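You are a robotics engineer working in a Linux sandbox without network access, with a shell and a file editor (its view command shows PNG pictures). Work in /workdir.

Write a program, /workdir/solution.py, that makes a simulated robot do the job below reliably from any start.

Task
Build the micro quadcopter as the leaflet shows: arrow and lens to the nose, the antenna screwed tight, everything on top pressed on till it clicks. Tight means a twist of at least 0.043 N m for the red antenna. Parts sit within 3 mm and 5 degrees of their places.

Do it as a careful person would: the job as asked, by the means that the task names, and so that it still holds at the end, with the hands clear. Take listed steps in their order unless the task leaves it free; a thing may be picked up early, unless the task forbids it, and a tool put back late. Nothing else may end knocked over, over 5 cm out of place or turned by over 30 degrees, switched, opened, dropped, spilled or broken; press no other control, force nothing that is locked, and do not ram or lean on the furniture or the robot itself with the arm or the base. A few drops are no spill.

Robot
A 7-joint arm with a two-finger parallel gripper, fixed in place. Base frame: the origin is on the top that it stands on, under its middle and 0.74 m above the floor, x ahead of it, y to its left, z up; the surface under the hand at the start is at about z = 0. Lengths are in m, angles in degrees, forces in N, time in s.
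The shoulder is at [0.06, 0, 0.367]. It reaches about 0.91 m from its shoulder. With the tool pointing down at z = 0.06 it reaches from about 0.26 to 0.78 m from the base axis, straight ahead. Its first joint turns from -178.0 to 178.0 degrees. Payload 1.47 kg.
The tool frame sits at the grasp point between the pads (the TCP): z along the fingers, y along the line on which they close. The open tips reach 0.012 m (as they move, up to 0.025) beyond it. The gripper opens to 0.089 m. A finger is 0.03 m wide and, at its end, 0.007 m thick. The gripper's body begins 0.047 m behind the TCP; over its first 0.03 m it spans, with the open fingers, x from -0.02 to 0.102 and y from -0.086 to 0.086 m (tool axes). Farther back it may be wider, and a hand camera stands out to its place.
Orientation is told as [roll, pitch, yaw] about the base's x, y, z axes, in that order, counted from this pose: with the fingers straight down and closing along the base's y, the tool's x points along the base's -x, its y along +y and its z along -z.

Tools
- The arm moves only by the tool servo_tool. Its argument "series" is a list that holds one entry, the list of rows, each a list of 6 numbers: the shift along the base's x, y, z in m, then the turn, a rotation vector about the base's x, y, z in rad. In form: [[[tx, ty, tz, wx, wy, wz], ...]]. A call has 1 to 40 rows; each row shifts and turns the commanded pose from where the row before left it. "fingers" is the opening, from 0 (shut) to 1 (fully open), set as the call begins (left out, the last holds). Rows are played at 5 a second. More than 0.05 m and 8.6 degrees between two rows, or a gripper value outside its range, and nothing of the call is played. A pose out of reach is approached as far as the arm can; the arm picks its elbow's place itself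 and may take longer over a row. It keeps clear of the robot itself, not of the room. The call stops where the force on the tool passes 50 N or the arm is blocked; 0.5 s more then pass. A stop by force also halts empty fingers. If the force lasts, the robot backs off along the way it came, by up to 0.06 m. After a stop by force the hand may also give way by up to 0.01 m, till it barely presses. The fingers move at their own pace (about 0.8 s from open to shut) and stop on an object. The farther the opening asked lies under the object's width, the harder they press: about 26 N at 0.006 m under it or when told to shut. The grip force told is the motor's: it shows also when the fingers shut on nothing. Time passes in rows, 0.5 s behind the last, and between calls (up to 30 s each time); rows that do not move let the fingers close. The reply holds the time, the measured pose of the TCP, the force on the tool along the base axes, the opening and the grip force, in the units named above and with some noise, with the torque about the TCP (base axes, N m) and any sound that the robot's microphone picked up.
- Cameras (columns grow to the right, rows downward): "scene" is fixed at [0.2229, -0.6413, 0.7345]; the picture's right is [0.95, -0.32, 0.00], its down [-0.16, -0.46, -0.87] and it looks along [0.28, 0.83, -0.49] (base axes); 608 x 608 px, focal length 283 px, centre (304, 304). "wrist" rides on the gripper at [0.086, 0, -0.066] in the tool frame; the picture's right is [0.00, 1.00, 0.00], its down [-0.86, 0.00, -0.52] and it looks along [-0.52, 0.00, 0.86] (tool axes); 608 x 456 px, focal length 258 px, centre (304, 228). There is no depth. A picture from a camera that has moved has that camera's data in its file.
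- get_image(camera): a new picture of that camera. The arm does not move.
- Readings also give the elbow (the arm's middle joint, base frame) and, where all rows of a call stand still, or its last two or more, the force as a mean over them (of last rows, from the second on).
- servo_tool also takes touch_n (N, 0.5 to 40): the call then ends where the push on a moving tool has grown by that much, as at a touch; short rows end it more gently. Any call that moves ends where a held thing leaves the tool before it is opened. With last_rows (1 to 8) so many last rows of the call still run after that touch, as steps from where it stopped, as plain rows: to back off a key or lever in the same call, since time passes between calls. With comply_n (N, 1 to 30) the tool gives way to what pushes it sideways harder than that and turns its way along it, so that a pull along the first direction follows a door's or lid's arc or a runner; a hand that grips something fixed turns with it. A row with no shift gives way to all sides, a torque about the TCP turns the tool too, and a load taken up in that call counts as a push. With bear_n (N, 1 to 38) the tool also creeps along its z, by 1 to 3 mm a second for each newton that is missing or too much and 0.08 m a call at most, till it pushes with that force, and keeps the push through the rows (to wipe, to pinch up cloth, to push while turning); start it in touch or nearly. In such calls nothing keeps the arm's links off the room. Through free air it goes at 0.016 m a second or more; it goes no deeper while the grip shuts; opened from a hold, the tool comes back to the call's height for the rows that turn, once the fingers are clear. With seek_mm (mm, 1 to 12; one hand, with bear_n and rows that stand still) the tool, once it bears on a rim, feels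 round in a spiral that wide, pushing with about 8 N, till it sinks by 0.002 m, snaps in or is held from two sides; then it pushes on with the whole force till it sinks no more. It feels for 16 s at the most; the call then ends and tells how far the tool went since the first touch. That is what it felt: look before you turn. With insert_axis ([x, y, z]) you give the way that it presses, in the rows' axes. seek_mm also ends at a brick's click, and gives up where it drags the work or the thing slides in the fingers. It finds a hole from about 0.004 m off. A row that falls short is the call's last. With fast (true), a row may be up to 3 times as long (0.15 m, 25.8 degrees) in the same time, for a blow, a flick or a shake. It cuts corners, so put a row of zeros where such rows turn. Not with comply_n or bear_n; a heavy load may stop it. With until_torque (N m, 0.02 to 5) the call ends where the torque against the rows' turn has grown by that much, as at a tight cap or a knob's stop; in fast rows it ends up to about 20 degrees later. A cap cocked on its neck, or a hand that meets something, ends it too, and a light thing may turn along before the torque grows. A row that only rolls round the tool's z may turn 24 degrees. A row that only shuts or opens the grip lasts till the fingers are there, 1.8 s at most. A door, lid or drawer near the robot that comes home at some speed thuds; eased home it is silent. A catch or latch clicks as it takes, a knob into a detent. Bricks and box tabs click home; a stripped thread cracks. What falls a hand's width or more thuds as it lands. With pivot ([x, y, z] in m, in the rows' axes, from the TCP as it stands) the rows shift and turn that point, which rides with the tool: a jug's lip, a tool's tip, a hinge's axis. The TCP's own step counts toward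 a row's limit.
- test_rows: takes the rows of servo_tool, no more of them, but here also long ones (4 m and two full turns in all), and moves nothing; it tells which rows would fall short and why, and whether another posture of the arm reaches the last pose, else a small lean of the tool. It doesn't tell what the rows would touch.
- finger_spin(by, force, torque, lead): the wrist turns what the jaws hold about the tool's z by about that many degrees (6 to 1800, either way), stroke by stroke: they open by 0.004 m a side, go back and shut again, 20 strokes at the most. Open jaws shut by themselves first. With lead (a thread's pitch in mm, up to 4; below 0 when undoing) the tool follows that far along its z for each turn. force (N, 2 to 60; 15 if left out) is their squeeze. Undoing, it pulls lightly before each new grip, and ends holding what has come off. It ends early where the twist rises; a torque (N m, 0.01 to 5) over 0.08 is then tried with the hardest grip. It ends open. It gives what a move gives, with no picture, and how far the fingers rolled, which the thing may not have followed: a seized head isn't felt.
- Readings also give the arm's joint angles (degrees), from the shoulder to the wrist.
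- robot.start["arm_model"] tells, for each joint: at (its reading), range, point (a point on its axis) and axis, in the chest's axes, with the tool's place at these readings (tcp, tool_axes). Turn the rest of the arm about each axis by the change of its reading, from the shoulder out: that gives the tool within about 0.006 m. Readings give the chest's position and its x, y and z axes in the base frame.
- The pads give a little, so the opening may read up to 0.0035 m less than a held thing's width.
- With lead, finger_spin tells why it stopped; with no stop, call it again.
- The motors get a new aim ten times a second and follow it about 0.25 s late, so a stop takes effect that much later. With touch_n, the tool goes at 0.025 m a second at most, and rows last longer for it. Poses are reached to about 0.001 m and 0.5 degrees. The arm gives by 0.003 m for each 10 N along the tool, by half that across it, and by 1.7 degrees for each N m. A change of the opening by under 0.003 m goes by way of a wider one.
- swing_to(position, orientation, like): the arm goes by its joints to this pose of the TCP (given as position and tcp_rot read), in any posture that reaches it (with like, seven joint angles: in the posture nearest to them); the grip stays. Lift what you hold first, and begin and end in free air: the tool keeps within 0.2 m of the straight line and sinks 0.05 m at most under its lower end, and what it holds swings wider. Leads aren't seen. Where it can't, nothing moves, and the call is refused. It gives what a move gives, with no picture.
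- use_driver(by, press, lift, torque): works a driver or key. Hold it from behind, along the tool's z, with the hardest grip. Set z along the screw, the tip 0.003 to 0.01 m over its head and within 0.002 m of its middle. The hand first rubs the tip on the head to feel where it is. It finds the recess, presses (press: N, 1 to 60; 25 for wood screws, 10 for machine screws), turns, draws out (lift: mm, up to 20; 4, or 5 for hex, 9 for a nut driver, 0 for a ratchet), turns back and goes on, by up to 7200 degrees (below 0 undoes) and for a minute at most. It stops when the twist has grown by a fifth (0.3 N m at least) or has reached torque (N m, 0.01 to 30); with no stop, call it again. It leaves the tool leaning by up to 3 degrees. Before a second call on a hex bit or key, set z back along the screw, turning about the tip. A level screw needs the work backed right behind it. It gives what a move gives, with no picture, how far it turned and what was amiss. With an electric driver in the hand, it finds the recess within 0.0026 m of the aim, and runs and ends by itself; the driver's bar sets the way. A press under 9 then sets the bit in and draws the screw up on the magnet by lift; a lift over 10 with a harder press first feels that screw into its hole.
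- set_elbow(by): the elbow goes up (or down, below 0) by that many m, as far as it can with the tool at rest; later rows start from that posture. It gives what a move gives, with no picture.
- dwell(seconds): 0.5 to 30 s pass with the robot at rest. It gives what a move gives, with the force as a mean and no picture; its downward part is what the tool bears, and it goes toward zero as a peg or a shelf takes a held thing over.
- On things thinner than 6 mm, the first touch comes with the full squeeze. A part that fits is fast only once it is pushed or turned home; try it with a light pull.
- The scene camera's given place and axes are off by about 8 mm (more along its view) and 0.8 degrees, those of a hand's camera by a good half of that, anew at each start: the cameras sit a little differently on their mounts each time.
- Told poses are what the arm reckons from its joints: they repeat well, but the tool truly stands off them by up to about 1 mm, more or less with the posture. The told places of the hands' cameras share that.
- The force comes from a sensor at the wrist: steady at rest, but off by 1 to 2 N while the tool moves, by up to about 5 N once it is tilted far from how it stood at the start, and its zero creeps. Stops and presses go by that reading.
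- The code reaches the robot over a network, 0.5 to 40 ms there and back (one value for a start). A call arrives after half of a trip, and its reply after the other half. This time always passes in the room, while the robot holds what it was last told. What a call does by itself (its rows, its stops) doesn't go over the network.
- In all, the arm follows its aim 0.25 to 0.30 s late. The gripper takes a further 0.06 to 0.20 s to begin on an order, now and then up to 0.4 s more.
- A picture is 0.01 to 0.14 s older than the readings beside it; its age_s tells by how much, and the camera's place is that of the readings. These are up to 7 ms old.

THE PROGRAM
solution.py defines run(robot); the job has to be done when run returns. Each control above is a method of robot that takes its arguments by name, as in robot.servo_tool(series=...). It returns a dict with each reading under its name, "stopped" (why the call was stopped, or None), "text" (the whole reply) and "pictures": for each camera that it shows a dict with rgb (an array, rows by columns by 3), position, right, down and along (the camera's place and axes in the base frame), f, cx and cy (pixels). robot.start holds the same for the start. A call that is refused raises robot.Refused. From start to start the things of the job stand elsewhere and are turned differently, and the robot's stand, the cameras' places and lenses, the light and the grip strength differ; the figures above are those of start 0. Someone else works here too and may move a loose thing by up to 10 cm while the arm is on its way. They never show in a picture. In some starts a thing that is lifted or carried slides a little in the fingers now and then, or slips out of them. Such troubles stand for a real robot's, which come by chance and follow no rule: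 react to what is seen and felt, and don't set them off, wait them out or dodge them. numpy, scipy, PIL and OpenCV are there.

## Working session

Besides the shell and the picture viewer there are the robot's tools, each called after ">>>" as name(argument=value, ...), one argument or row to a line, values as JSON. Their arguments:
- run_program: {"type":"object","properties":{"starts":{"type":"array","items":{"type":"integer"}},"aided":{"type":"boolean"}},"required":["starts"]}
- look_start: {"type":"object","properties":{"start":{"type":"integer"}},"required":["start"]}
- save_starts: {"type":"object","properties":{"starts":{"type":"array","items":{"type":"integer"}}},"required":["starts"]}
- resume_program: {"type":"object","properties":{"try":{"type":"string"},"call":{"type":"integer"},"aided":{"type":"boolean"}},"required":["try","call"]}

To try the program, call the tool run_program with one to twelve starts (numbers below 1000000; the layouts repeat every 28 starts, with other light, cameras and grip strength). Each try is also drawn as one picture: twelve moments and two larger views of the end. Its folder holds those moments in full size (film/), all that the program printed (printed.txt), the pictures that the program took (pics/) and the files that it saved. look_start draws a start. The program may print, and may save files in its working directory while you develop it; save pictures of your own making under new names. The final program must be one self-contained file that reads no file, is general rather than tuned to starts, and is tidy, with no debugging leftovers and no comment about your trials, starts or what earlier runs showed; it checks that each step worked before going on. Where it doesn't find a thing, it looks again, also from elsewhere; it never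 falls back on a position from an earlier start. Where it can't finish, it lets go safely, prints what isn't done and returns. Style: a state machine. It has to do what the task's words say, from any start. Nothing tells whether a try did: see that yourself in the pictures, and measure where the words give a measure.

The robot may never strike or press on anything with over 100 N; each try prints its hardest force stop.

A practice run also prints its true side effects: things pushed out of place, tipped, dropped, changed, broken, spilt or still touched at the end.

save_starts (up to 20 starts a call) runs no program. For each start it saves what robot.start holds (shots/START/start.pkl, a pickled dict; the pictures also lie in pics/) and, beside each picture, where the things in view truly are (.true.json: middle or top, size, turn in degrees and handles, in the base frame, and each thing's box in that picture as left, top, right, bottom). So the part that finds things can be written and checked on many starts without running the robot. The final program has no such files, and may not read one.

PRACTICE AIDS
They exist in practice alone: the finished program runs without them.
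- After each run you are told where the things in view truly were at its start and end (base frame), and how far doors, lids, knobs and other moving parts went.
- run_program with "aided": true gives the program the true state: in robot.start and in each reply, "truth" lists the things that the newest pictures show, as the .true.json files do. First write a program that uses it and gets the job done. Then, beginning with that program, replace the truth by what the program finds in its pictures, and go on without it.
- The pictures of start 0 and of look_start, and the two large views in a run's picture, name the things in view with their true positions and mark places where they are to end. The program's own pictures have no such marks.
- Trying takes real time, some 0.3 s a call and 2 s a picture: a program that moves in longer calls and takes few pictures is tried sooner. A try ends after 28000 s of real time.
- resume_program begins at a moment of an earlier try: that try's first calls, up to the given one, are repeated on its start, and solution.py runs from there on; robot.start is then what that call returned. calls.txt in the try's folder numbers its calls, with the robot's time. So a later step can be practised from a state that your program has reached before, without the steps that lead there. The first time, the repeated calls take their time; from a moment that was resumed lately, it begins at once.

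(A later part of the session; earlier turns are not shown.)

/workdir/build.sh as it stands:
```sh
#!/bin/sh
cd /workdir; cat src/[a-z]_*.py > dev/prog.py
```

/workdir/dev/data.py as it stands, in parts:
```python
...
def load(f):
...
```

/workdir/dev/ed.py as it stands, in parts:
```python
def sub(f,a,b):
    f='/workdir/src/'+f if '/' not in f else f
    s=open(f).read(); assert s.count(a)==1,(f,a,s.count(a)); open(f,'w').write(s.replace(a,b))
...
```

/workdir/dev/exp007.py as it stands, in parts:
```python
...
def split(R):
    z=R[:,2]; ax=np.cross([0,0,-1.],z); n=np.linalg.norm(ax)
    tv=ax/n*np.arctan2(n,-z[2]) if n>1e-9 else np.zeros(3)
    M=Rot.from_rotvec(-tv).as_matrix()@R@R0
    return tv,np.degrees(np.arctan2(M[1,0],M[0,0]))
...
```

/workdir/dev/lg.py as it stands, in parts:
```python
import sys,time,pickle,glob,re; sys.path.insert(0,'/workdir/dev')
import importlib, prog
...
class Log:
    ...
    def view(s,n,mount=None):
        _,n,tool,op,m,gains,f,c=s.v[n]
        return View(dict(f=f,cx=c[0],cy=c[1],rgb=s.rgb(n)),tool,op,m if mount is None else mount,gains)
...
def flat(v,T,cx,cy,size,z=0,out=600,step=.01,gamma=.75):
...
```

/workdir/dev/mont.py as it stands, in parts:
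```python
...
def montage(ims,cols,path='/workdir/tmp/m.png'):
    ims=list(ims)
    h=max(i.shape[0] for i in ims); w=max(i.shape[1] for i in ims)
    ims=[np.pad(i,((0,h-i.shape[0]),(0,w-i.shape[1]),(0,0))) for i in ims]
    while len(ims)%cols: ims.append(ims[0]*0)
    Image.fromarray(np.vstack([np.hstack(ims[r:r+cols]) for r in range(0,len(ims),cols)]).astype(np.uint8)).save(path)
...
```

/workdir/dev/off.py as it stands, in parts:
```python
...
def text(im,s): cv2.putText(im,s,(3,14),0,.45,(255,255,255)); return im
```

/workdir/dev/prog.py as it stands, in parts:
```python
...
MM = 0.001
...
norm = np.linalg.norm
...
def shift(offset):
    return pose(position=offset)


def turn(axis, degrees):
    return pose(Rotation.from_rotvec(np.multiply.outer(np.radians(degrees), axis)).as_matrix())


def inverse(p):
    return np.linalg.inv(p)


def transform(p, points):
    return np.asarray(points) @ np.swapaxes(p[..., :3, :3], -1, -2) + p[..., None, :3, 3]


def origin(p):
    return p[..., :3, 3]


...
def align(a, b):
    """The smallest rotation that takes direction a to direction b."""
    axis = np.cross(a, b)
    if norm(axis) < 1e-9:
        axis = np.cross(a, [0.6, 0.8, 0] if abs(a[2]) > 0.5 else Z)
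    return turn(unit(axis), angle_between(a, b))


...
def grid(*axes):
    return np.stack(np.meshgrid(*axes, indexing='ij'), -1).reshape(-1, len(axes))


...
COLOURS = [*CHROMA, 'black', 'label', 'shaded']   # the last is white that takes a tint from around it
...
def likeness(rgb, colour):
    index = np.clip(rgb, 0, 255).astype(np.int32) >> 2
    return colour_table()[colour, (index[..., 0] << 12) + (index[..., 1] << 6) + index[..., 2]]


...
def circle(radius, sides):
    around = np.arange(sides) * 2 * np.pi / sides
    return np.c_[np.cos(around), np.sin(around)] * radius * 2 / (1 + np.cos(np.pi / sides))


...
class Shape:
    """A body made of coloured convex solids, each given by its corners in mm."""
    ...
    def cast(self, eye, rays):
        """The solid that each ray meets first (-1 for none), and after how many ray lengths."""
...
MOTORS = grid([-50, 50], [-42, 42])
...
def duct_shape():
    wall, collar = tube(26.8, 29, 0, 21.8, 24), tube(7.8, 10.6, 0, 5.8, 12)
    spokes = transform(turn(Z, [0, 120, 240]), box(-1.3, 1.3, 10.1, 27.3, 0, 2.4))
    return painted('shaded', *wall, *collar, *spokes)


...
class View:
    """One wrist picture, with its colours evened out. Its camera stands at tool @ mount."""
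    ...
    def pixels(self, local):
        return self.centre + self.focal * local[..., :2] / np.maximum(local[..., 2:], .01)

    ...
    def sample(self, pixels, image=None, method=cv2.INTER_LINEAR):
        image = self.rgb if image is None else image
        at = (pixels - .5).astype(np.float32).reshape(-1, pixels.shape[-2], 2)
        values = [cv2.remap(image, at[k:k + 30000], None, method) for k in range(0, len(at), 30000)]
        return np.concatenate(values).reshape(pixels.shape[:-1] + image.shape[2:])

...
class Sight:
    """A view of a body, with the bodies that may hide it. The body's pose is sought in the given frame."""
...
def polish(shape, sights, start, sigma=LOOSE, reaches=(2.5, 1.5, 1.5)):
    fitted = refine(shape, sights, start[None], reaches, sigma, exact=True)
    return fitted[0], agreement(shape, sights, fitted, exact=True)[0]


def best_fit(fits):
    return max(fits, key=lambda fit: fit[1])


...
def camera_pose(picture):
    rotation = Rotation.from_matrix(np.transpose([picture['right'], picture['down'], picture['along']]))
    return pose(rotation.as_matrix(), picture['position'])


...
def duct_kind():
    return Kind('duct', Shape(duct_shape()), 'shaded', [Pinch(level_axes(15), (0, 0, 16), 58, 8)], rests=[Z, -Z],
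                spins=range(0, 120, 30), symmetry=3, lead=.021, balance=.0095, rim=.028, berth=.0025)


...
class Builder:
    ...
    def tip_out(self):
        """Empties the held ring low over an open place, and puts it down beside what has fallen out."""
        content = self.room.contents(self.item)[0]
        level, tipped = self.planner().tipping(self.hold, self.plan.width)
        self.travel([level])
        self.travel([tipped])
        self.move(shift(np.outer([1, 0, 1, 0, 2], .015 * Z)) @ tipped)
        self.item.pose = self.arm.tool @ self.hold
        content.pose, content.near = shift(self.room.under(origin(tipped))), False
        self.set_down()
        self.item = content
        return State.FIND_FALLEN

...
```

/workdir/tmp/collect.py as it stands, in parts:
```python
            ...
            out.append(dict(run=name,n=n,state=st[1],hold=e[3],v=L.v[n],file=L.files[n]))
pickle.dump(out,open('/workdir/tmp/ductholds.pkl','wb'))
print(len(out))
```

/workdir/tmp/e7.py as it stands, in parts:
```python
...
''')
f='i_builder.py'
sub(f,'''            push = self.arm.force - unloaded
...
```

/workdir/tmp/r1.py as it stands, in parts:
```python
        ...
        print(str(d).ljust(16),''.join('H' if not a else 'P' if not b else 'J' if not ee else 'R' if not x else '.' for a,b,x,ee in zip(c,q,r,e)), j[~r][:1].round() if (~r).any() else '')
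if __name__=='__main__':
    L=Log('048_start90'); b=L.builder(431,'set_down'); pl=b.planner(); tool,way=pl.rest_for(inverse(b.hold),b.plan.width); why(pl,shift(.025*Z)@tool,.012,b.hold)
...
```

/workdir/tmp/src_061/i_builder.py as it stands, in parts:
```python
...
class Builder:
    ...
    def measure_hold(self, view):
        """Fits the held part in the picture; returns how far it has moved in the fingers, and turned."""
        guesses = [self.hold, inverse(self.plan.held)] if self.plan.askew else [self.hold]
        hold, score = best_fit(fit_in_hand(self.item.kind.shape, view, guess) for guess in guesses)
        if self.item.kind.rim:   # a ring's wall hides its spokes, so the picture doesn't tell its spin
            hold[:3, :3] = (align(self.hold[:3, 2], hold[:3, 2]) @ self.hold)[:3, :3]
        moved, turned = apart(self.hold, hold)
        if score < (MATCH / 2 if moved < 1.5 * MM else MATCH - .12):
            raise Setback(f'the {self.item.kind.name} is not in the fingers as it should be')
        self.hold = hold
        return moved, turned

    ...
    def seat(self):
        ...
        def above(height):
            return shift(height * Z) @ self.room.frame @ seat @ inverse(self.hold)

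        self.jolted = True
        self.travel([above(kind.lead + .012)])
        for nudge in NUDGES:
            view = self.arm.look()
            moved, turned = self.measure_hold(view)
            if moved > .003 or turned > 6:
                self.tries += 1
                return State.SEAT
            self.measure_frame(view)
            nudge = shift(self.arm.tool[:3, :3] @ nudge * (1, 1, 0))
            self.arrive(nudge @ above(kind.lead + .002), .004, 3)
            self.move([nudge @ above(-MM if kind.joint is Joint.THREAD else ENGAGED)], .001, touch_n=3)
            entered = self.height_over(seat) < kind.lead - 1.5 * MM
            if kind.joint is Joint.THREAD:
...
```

```bash
cd /workdir && export OMP_NUM_THREADS=1 OPENBLAS_NUM_THREADS=1 && cat > tmp/spin1.py <<'E'
import sys; sys.path.insert(0,'/workdir/dev')
from lg import *
D=pickle.load(open('/workdir/tmp/ductholds.pkl','rb'))
def mk(d):
    _,n,tool,op,m,gains,f,c=d['v']
    return View(dict(f=f,cx=c[0],cy=c[1],rgb=np.array(Image.open(d['file']).convert('RGB'))),tool,op,m,gains)
shape=duct_kind().shape
wall=Shape(duct_shape()[:-3])
SP=np.arange(-60,60,1.)
def curve(view,hold):
    radii=np.arange(12,26.5,1.)
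    across=np.array([-2.1,-.6,0,.6,2.1])
    base=grid(across,radii,[2.4]).reshape(len(across),len(radii),3)*MM
    poses=hold@turn(Z,(SP[:,None]+[0,120,240]).ravel())
    pts=transform(poses,base.reshape(-1,3))          # tool frame
    local=transform(inverse(view.mount),pts)
    rgb=view.sample(view.pixels(local),method=cv2.INTER_CUBIC).reshape(len(SP),3,len(across),len(radii),3)
    mid=transform(turn(Z,(SP[:,None]+[0,120,240]).ravel()),base[2]).reshape(-1,3)
    eye=origin(inverse(hold)@view.mount)
    vis=(wall.cast(eye,mid-eye)[1]>1).reshape(len(SP),3,len(radii))
    inner=rgb[:,:,1:4].mean(2)
    rough=norm(rgb[:,:,1]-rgb[:,:,3],axis=-1)
    l,r=norm(rgb[:,:,0]-rgb[:,:,1],axis=-1),norm(rgb[:,:,4]-rgb[:,:,3],axis=-1)
    s=lambda c:c/(c+14)
    like=likeness(inner,COLOURS.index('shaded'))
    score=(np.sqrt(s(l)*s(r))-.5*s(rough))*(.3+.7*like)
    return (score*vis).sum((1,2))/(vis.sum((1,2))+3),vis.sum((1,2))
if __name__=='__main__':
    res=[]
    t=time.time()
    for d in D:
        c,n=curve(mk(d),d['hold']); c=np.convolve(np.r_[c[-1],c,c[0]],[.25,.5,.25],'valid')
        k=c.argmax(); rival=c[abs((SP-SP[k]+60)%120-60)>7].max()
        res.append((SP[k],c[k],c[60],rival,n[60],n.max()))
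    print(time.time()-t)
    res=np.array(res); pickle.dump(res,open('/workdir/tmp/res.pkl','wb'))
    for st in ('grip','seat','set_down'):
        m=np.array([d['state']==st for d in D]); r=res[m]
        print(st,m.sum(),dict(zip(*np.unique(r[:,0],return_counts=True))))
        print(np.percentile(r[:,1],[1,10,50,90]),np.percentile(r[:,3],[10,50,90,99]),np.percentile(r[:,4],[1,10,50,90]))
    for i,(d,r) in enumerate(zip(D,res)):
        if abs(r[0])>2: print(i,d['run'],d['n'],d['state'],r)
E
python tmp/spin1.py | sed 's/np.float64//g; s/np.int64//g'
```

```text
17.413227558135986
grip 195 {(-60.0): (5), (-6.0): (1), (-5.0): (1), (-2.0): (9), (-1.0): (60), (0.0): (84), (1.0): (29), (2.0): (1), (11.0): (1), (12.0): (2), (23.0): (1), (36.0): (1)}
[0.   0.23 0.36 0.44] [0.1  0.15 0.21 0.28] [ 0. 10. 23. 29.]
seat 191 {(-60.0): (5), (-51.0): (1), (-43.0): (2), (-33.0): (1), (-20.0): (1), (-8.0): (1), (-6.0): (2), (-5.0): (1), (-4.0): (2), (-2.0): (13), (-1.0): (33), (0.0): (95), (1.0): (19), (2.0): (5), (3.0): (2), (6.0): (2), (7.0): (2), (17.0): (1), (35.0): (1), (38.0): (1), (44.0): (1)}
[0.   0.23 0.38 0.49] [0.11 0.17 0.23 0.3 ] [ 0. 10. 23. 29.]
set_down 4 {(-1.0): (2), (0.0): (1), (2.0): (1)}
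[0.14 0.2  0.44 0.57] [0.07 0.09 0.14 0.15] [11.78 18.8  41.   45.  ]
7 055_start124 301 seat [-33.     0.21   0.13   0.19   8.     9.  ]
23 055_start126 337 seat [-5.    0.34  0.12  0.32 27.   28.  ]
39 055_start128 336 seat [-43.     0.28   0.18   0.21  20.    28.  ]
47 055_start129 353 seat [38.    0.21  0.18  0.19 15.   28.  ]
55 055_start130 409 seat [-51.     0.15   0.13   0.13  10.    28.  ]
61 055_start131 293 seat [-6.    0.22  0.22  0.18 11.   28.  ]
71 055_start133 352 seat [35.    0.23  0.06  0.17 11.   28.  ]
101 056_start132 297 grip [-60.   0.   0.   0.   0.   0.]
102 056_start132 301 seat [-60.   0.   0.   0.   0.   0.]
112 056_start134 329 seat [-4.    0.44  0.13  0.16 24.   29.  ]
122 056_start136 225 seat [ 3.    0.28  0.18  0.12 19.   28.  ]
125 056_start136 283 grip [-6.    0.23  0.11  0.19 24.   28.  ]
136 056_start138 301 seat [44.    0.23  0.16  0.2  10.   11.  ]
144 056_start139 423 grip [12.    0.15  0.1   0.13 10.   10.  ]
148 056_start140 268 grip [-60.   0.   0.   0.   0.   0.]
149 056_start140 271 seat [-60.   0.   0.   0.   0.   0.]
151 056_start140 305 seat [ 3.    0.37  0.12  0.2  29.   29.  ]
164 056_start142 258 grip [23.    0.32  0.24  0.28 27.   29.  ]
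167 056_start142 286 seat [-4.    0.41  0.04  0.1  11.   28.  ]
168 056_start142 319 grip [-60.   0.   0.   0.   0.   0.]
169 056_start142 322 seat [-60.   0.   0.   0.   0.   0.]
174 056_start143 268 grip [-5.    0.38  0.16  0.21 28.   30.  ]
175 056_start143 271 seat [-6.    0.41  0.09  0.14 28.   30.  ]
185 056_start144 418 seat [ 7.    0.27  0.16  0.16 29.   29.  ]
188 059_start148 210 grip [12.    0.18  0.    0.16  0.    4.  ]
189 059_start148 213 seat [17.    0.2   0.    0.16  0.    3.  ]
201 059_start149 270 seat [ 6.    0.26  0.21  0.15 12.   28.  ]
227 059_start152 298 seat [-43.     0.26   0.2    0.2    9.    12.  ]
272 059_start157 587 seat [ 6.    0.17  0.15  0.13 29.   29.  ]
273 059_start165 279 grip [-60.   0.   0.   0.   0.   0.]
274 059_start165 283 seat [-60.   0.   0.   0.   0.   0.]
281 059_start193 279 grip [-60.   0.   0.   0.   0.   0.]
282 059_start193 283 seat [-60.   0.   0.   0.   0.   0.]
295 050_start111 332 grip [11.    0.15  0.15  0.15 10.   11.  ]
296 050_start111 335 seat [-8.    0.3   0.14  0.23 10.   11.  ]
320 050_start114 316 grip [36.    0.22  0.    0.19  0.   10.  ]
321 050_start114 319 seat [-20.     0.21   0.     0.21   0.     9.  ]
347 050_start118 314 seat [ 7.    0.44  0.12  0.27 12.   28.  ]
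```

```bash
cd /workdir && export OMP_NUM_THREADS=1 OPENBLAS_NUM_THREADS=1 && cat > tmp/spin2.py <<'E'
from spin1 import *
res=pickle.load(open('/workdir/tmp/res.pkl','rb'))
ims=[]
for i in [23,61,112,122,125,151,164,167,174,175,185,201,272,296,347,7,39,47,71,101]:
    d=D[i]; v=mk(d); T=v.tool@d['hold']
    im=flat(v,T,0,0,.07,z=.0024,out=256,step=1)
    for s,col in((0,(255,0,255)),(res[i][0],(0,255,0))):
        for a in (0,120,240):
            for r in (.027,.029):
                p=transform(turn(Z,s+a),np.array([[0,r,0]]))[0]
                cv2.circle(im,(int(128+p[0]/.07*256),int(128-p[1]/.07*256)),2,col,-1)
    ims.append(text(im,f'{i} {res[i][0]:.0f} {res[i][1]:.2f} {res[i][2]:.2f} {res[i][3]:.2f}'))
montage(ims,5)
E
cd tmp && python spin2.py
```

```text
(no output)
```

View /workdir/tmp/m.png

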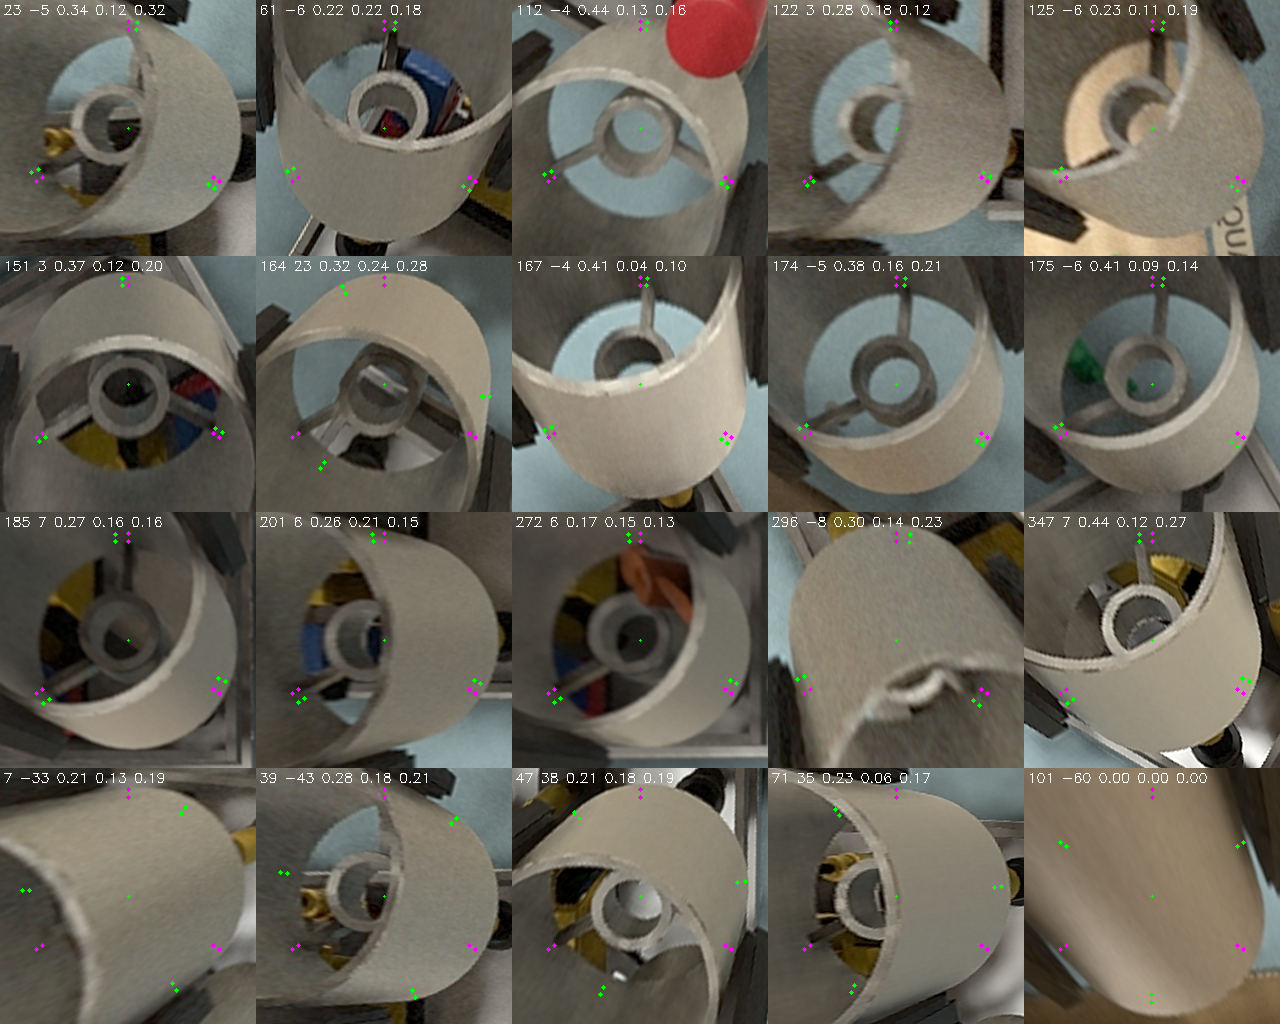

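```bash
cd /workdir && export OMP_NUM_THREADS=1 OPENBLAS_NUM_THREADS=1 && cat dev/ed.py; grep -n "def apart" -A8 src/a_geometry.py; grep -n "def seat_for" -A32 src/h_planner.py; python - <<'E'
import glob,re
T=[]
for f in glob.glob('/workdir/runs/05[0569]_start*/trace.txt'):
    cur=''
    for l in open(f):
        if l.startswith('=='): cur=l
        if 'hold moved' in l and 'duct' in cur and cur.startswith('== seat'):
            w=l.split(); T.append((float(w[2]),float(w[4])))
import numpy as np
T=np.array(T); print(len(T),np.percentile(T,[50,90,95,98,100],axis=0))
E
```

```text
def sub(f,a,b):
    f='/workdir/src/'+f if '/' not in f else f
    s=open(f).read(); assert s.count(a)==1,(f,a,s.count(a)); open(f,'w').write(s.replace(a,b))
def between(f,a,b,new):
    f='/workdir/src/'+f
    s=open(f).read(); i=s.index(a); j=s.index(b,i+1) if b else len(s); open(f,'w').write(s[:i]+new+s[j:])
74:def apart(a, b):
75-    step = difference(a, b)
76-    return norm(step[..., :3], axis=-1), np.degrees(norm(step[..., 3:], axis=-1))
77-
78-
79-def angle_between(a, b):
80-    return np.degrees(np.arccos(np.clip((unit(a) * unit(b)).sum(-1), -1, 1)))
81-
82-
183:    def seat_for(self, step, grip, width, margin=0.):
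184-        """Of the seats that are alike, one that the hand can take the part to, and the way out; or None."""
185-        if lean(grip) > (4 if step.kind.joint is Joint.THREAD else MOST_SLANT + 5):
186-            return None
187-        seats = self.room.frame @ step.seats
188-        for seat in seats[np.argsort(strain(seats @ grip))[:3]]:
189-            tools = shift(np.outer([0, .008, .018, .03], Z)) @ seat @ grip
190-            if (all(self.clear(tool, width, margin) for tool in tools)
191-                    and self.misses(hand(width + RELEASE)[0], tools[0], self.obstacles, step.kind.berth + margin)):
192-                spare = -np.inf if margin < 0 else MM / 2
193-                way = self.way_out(shift(-margin * Z) @ tools[0], width + RELEASE, Item(step.kind, seat), spare)
194-                if way is not None and self.reachable(tools[:1], passing=margin < 0)[0]:
195-                    return inverse(self.room.frame) @ seat, way
196-        return None
197-
198-    def worked_out(self, item, grip, held, pinch):
199-        """The whole plan for a grip, or None. The fingers must meet no other part, even if they close too far."""
200-        tool, own, width = item.pose @ grip, transform(inverse(held), item.kind.shape.cloud), pinch.width
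201-        if not (self.clear(tool, width) and hand(width + 3 * MM)[0].distance(own).min() >= min(pinch.spare, 0)
202-                and all(self.misses(hand(share * width)[0], tool, self.obstacles, 0) for share in (.8, .6))):
203-            return None
204-        for gap in (.016, .011, .007) if np.allclose(grip, held) else (.026, .018, .011):
205-            opening = min(width + gap, FULL_OPENING)
206-            way = self.way_out(tool, opening, item, pinch.spare)
207-            if way is not None and self.reachable(shift([way, 1.5 * way]) @ tool, passing=True).all():
208-                lift = way if item in self.room.built else self.way_up(tool, width, item, way)
209-                return None if lift is None else Grip(grip, held, width, opening, way, lift)
210-        return None
211-
212-    def grips(self, item, extra_cost, failed=(), nipping=False, askew=False, most=np.inf):
213-        """Yields the grips that the hand can take on a part, the cheapest first."""
214-        options = []
215-        for pinch, skew in product(item.kind.nips if nipping else item.kind.pinches, SKEWS if askew else [pose()]):
191 [[0.18  0.3  ]
 [0.49  0.9  ]
 [0.7   1.5  ]
 [0.836 3.5  ]
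 [5.68  6.3  ]]
```

```bash
cd /workdir && export OMP_NUM_THREADS=1 OPENBLAS_NUM_THREADS=1 && cat >> src/d_search.py <<'E'


def spoke_spin(shape, view, hold):
    """By how many degrees a held duct has spun about its own axis; 0 unless its spokes show that clearly."""
    spins, camera = np.arange(-20, 21), inverse(hold) @ view.mount
    strip = MM * grid([-2.1, -.6, 0, .6, 2.1], np.arange(12, 27), [2.5])
    strips = transform(turn(Z, grid(spins, [0, 120, 240]).sum(1)), strip).reshape(len(spins), 3, 5, -1, 3)
    rays = strips[:, :, 2] - origin(camera)
    seen = (shape.cast(origin(camera), rays.reshape(-1, 3))[1] > 1).reshape(rays.shape[:-1]) & (rays[..., 2] < 0)
    rgb = view.sample(view.pixels(transform(inverse(camera), strips.reshape(-1, 3))), method=cv2.INTER_CUBIC)
    rgb = np.moveaxis(rgb.reshape(strips.shape), 2, 0)
    changes = norm(rgb[[0, 1, 3]] - rgb[[1, 3, 4]], axis=-1)
    left, within, right = changes / (changes + 14)
    ridges = (np.sqrt(left * right) - within / 2) * (.3 + .7 * likeness(rgb[1:4].mean(0), COLOURS.index('shaded')))
    scores = np.convolve((ridges * seen).sum((1, 2)) / (seen.sum((1, 2)) + 3), [.25, .5, .25], 'same')
    best = spins[scores.argmax()]
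    rivals = scores[(spins == 0) | (abs(spins - best) > 7)]
    return best if scores.max() > max(.3, rivals.max() + .12) else 0
E
python - <<'E'
import sys; sys.path.insert(0,'/workdir/dev')
from ed import *
sub('i_builder.py',"""        if self.item.kind.rim:   # a ring's wall hides its spokes, so the picture doesn't tell its spin
            hold[:3, :3] = (align(self.hold[:3, 2], hold[:3, 2]) @ self.hold)[:3, :3]
""","""        if self.item.kind.rim:   # a ring's outline doesn't tell its spin
            hold[:3, :3] = (align(self.hold[:3, 2], hold[:3, 2]) @ self.hold)[:3, :3]
            hold = hold @ turn(Z, spoke_spin(self.item.kind.shape, view, hold))
""")
sub('i_builder.py',"if moved > .003 or turned > 6:","if moved > .003 or turned > (2.5 if kind.rim else 6):")
E
./build.sh; cat > tmp/spin3.py <<'E'
from spin1 import *
t=time.time()
for i,d in enumerate(D):
    s=spoke_spin(shape,mk(d),d['hold'])
    if s: print(i,d['run'],d['n'],d['state'],s)
print(time.time()-t)
E
cat > tmp/spin4.py <<'E'
from spin1 import *
import json
truth={158:(.375,.28,[-120,-121,-113,-1]),159:(.425,.28,[0,-1,-1,-120]),160:(.375,.28,[0,120,1,-121]),161:(.475,.28,[-1,120,-120,119]),
162:(.475,.23,[121,1,0,-120]),163:(.325,.28,[120,0,-1,120]),164:(.375,.23,[0,-120,-120,120]),166:(.425,.28,[-2,-120,-1,-121]),167:(.375,.28,[120,0,1,120]),
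168:(.375,.28,[-115,120,120,0]),169:(.425,.28,[120,120,120,-120]),170:(.325,.28,[-120,-1,119,119])}
def load(f):
    j={k:np.array(v) for k,v in json.load(open(f[:-4]+'.json')).items()}; j['rgb']=np.array(Image.open(f).convert('RGB')); return j
L=Log('059_start148'); told=L.states[3][3]['told']
for run,(x,y,ts) in truth.items():
    d=f'/workdir/runs/061_start{run}'
    pics=sorted(glob.glob(d+'/pics/*_wrist.png'))[1:]
    calls=[l.split() for l in open(d+'/calls.txt')]
    spin=max(int(c[0]) for c in calls if c[3]=='finger_spin')
    ns=[int(c[0]) for c in calls if c[3]=='get_image']
    done=set(); out=[]
    for f,n in zip(pics,ns):
        if n<spin: continue
        p=load(f); tool=camera_pose(p)@inverse(told)
        for k,m in enumerate(MOTORS):
            g=shift((x+m[0]*MM,y+m[1]*MM,.026+.011+.033))
            loc=origin(inverse(tool)@g@shift(.016*Z))
            if k not in done and abs(loc[1])<.004 and abs(loc[0])<.017 and abs(loc[2]-.012)<.016:
                v=View(p,tool,.056,told)
                s=[Sight(v,in_hand=True)]
                fits=[polish(shape,s,shift(o)@g,(.004,.004,.004,.02,.02,1e-4),(8,6,4,3,2,1.5)) for o in MM*grid([-2,2],[-2,2],[-3,3])]
                fit,sc=best_fit(fits)
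                done.add(k); out.append(f'{(ts[k]+60)%120-60:3d}/{spoke_spin(shape,v,inverse(tool)@fit):3d} ({sc:.2f})')
    print(run,out,flush=True)
E
cd tmp && (python spin3.py > s3.txt & python spin4.py; wait; cat s3.txt)
```

```text
158 ['  0/  0 (0.79)', ' -1/  0 (0.64)', '  7/  6 (0.72)', ' -1/  0 (0.80)']
159 ['  0/  0 (0.75)', ' -1/  0 (0.69)', ' -1/  0 (0.80)', '  0/  0 (0.80)']
160 ['  0/  0 (0.80)', '  0/  0 (0.77)', '  1/  0 (0.66)', ' -1/  0 (0.77)']
161 [' -1/  0 (0.71)', '  0/  0 (0.66)', '  0/  0 (0.73)', ' -1/  0 (0.81)']
162 ['  1/  0 (0.67)', '  1/  0 (0.61)', '  0/  0 (0.67)', '  0/  0 (0.70)']
163 ['  0/  0 (0.65)', '  0/  0 (0.55)', ' -1/  0 (0.64)', '  0/  0 (0.64)']
164 ['  0/  0 (0.81)', '  0/  0 (0.78)', '  0/  0 (0.77)', '  0/  0 (0.79)']
166 [' -2/ -2 (0.82)', '  0/  0 (0.71)', ' -1/  0 (0.79)', ' -1/  0 (0.75)']
167 ['  0/  0 (0.76)', '  0/  0 (0.71)', '  1/  2 (0.75)', '  0/  0 (0.72)']
168 ['  5/  5 (0.77)', '  0/  0 (0.74)', '  0/  0 (0.57)', '  0/  0 (0.75)']
169 ['  0/  0 (0.81)', '  0/  0 (0.83)', '  0/  0 (0.80)', '  0/  0 (0.83)']
170 ['  0/  0 (0.77)', ' -1/  0 (0.71)', ' -1/  0 (0.68)', ' -1/  0 (0.70)']
23 055_start126 337 seat -5
78 055_start145 314 seat -2
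112 056_start134 329 seat -4
129 056_start138 208 grip -2
151 056_start140 305 seat 3
159 056_start141 266 seat -2
167 056_start142 286 seat -5
174 056_start143 268 grip -5
175 056_start143 271 seat -5
181 056_start144 350 seat 2
221 059_start152 206 seat -2
347 050_start118 314 seat 7
12.013596534729004
```

```bash
cd /workdir && ./build.sh && cp dev/prog.py solution.py && cp solution.py tmp/prog_062.py && cp -r src tmp/src_062 && awk 'length>120' solution.py | wc -l && python -c "import solution" && diff tmp/prog_061.py solution.py; python -m pyflakes solution.py 2>&1 | head
```

```text
0
774a775,792
> def spoke_spin(shape, view, hold):
>     """By how many degrees a held duct has spun about its own axis; 0 unless its spokes show that clearly."""
>     spins, camera = np.arange(-20, 21), inverse(hold) @ view.mount
>     strip = MM * grid([-2.1, -.6, 0, .6, 2.1], np.arange(12, 27), [2.5])
>     strips = transform(turn(Z, grid(spins, [0, 120, 240]).sum(1)), strip).reshape(len(spins), 3, 5, -1, 3)
>     rays = strips[:, :, 2] - origin(camera)
>     seen = (shape.cast(origin(camera), rays.reshape(-1, 3))[1] > 1).reshape(rays.shape[:-1]) & (rays[..., 2] < 0)
>     rgb = view.sample(view.pixels(transform(inverse(camera), strips.reshape(-1, 3))), method=cv2.INTER_CUBIC)
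>     rgb = np.moveaxis(rgb.reshape(strips.shape), 2, 0)
>     changes = norm(rgb[[0, 1, 3]] - rgb[[1, 3, 4]], axis=-1)
>     left, within, right = changes / (changes + 14)
>     ridges = (np.sqrt(left * right) - within / 2) * (.3 + .7 * likeness(rgb[1:4].mean(0), COLOURS.index('shaded')))
>     scores = np.convolve((ridges * seen).sum((1, 2)) / (seen.sum((1, 2)) + 3), [.25, .5, .25], 'same')
>     best = spins[scores.argmax()]
>     rivals = scores[(spins == 0) | (abs(spins - best) > 7)]
>     return best if scores.max() > max(.3, rivals.max() + .12) else 0
> 
> 
2062c2080
<         if self.item.kind.rim:   # a ring's wall hides its spokes, so the picture doesn't tell its spin
---
>         if self.item.kind.rim:   # a ring's outline doesn't tell its spin
2063a2082
>             hold = hold @ turn(Z, spoke_spin(self.item.kind.shape, view, hold))
2231c2250
<             if moved > .003 or turned > 6:
---
>             if moved > .003 or turned > (2.5 if kind.rim else 6):
python3.13: No module named pyflakes
```

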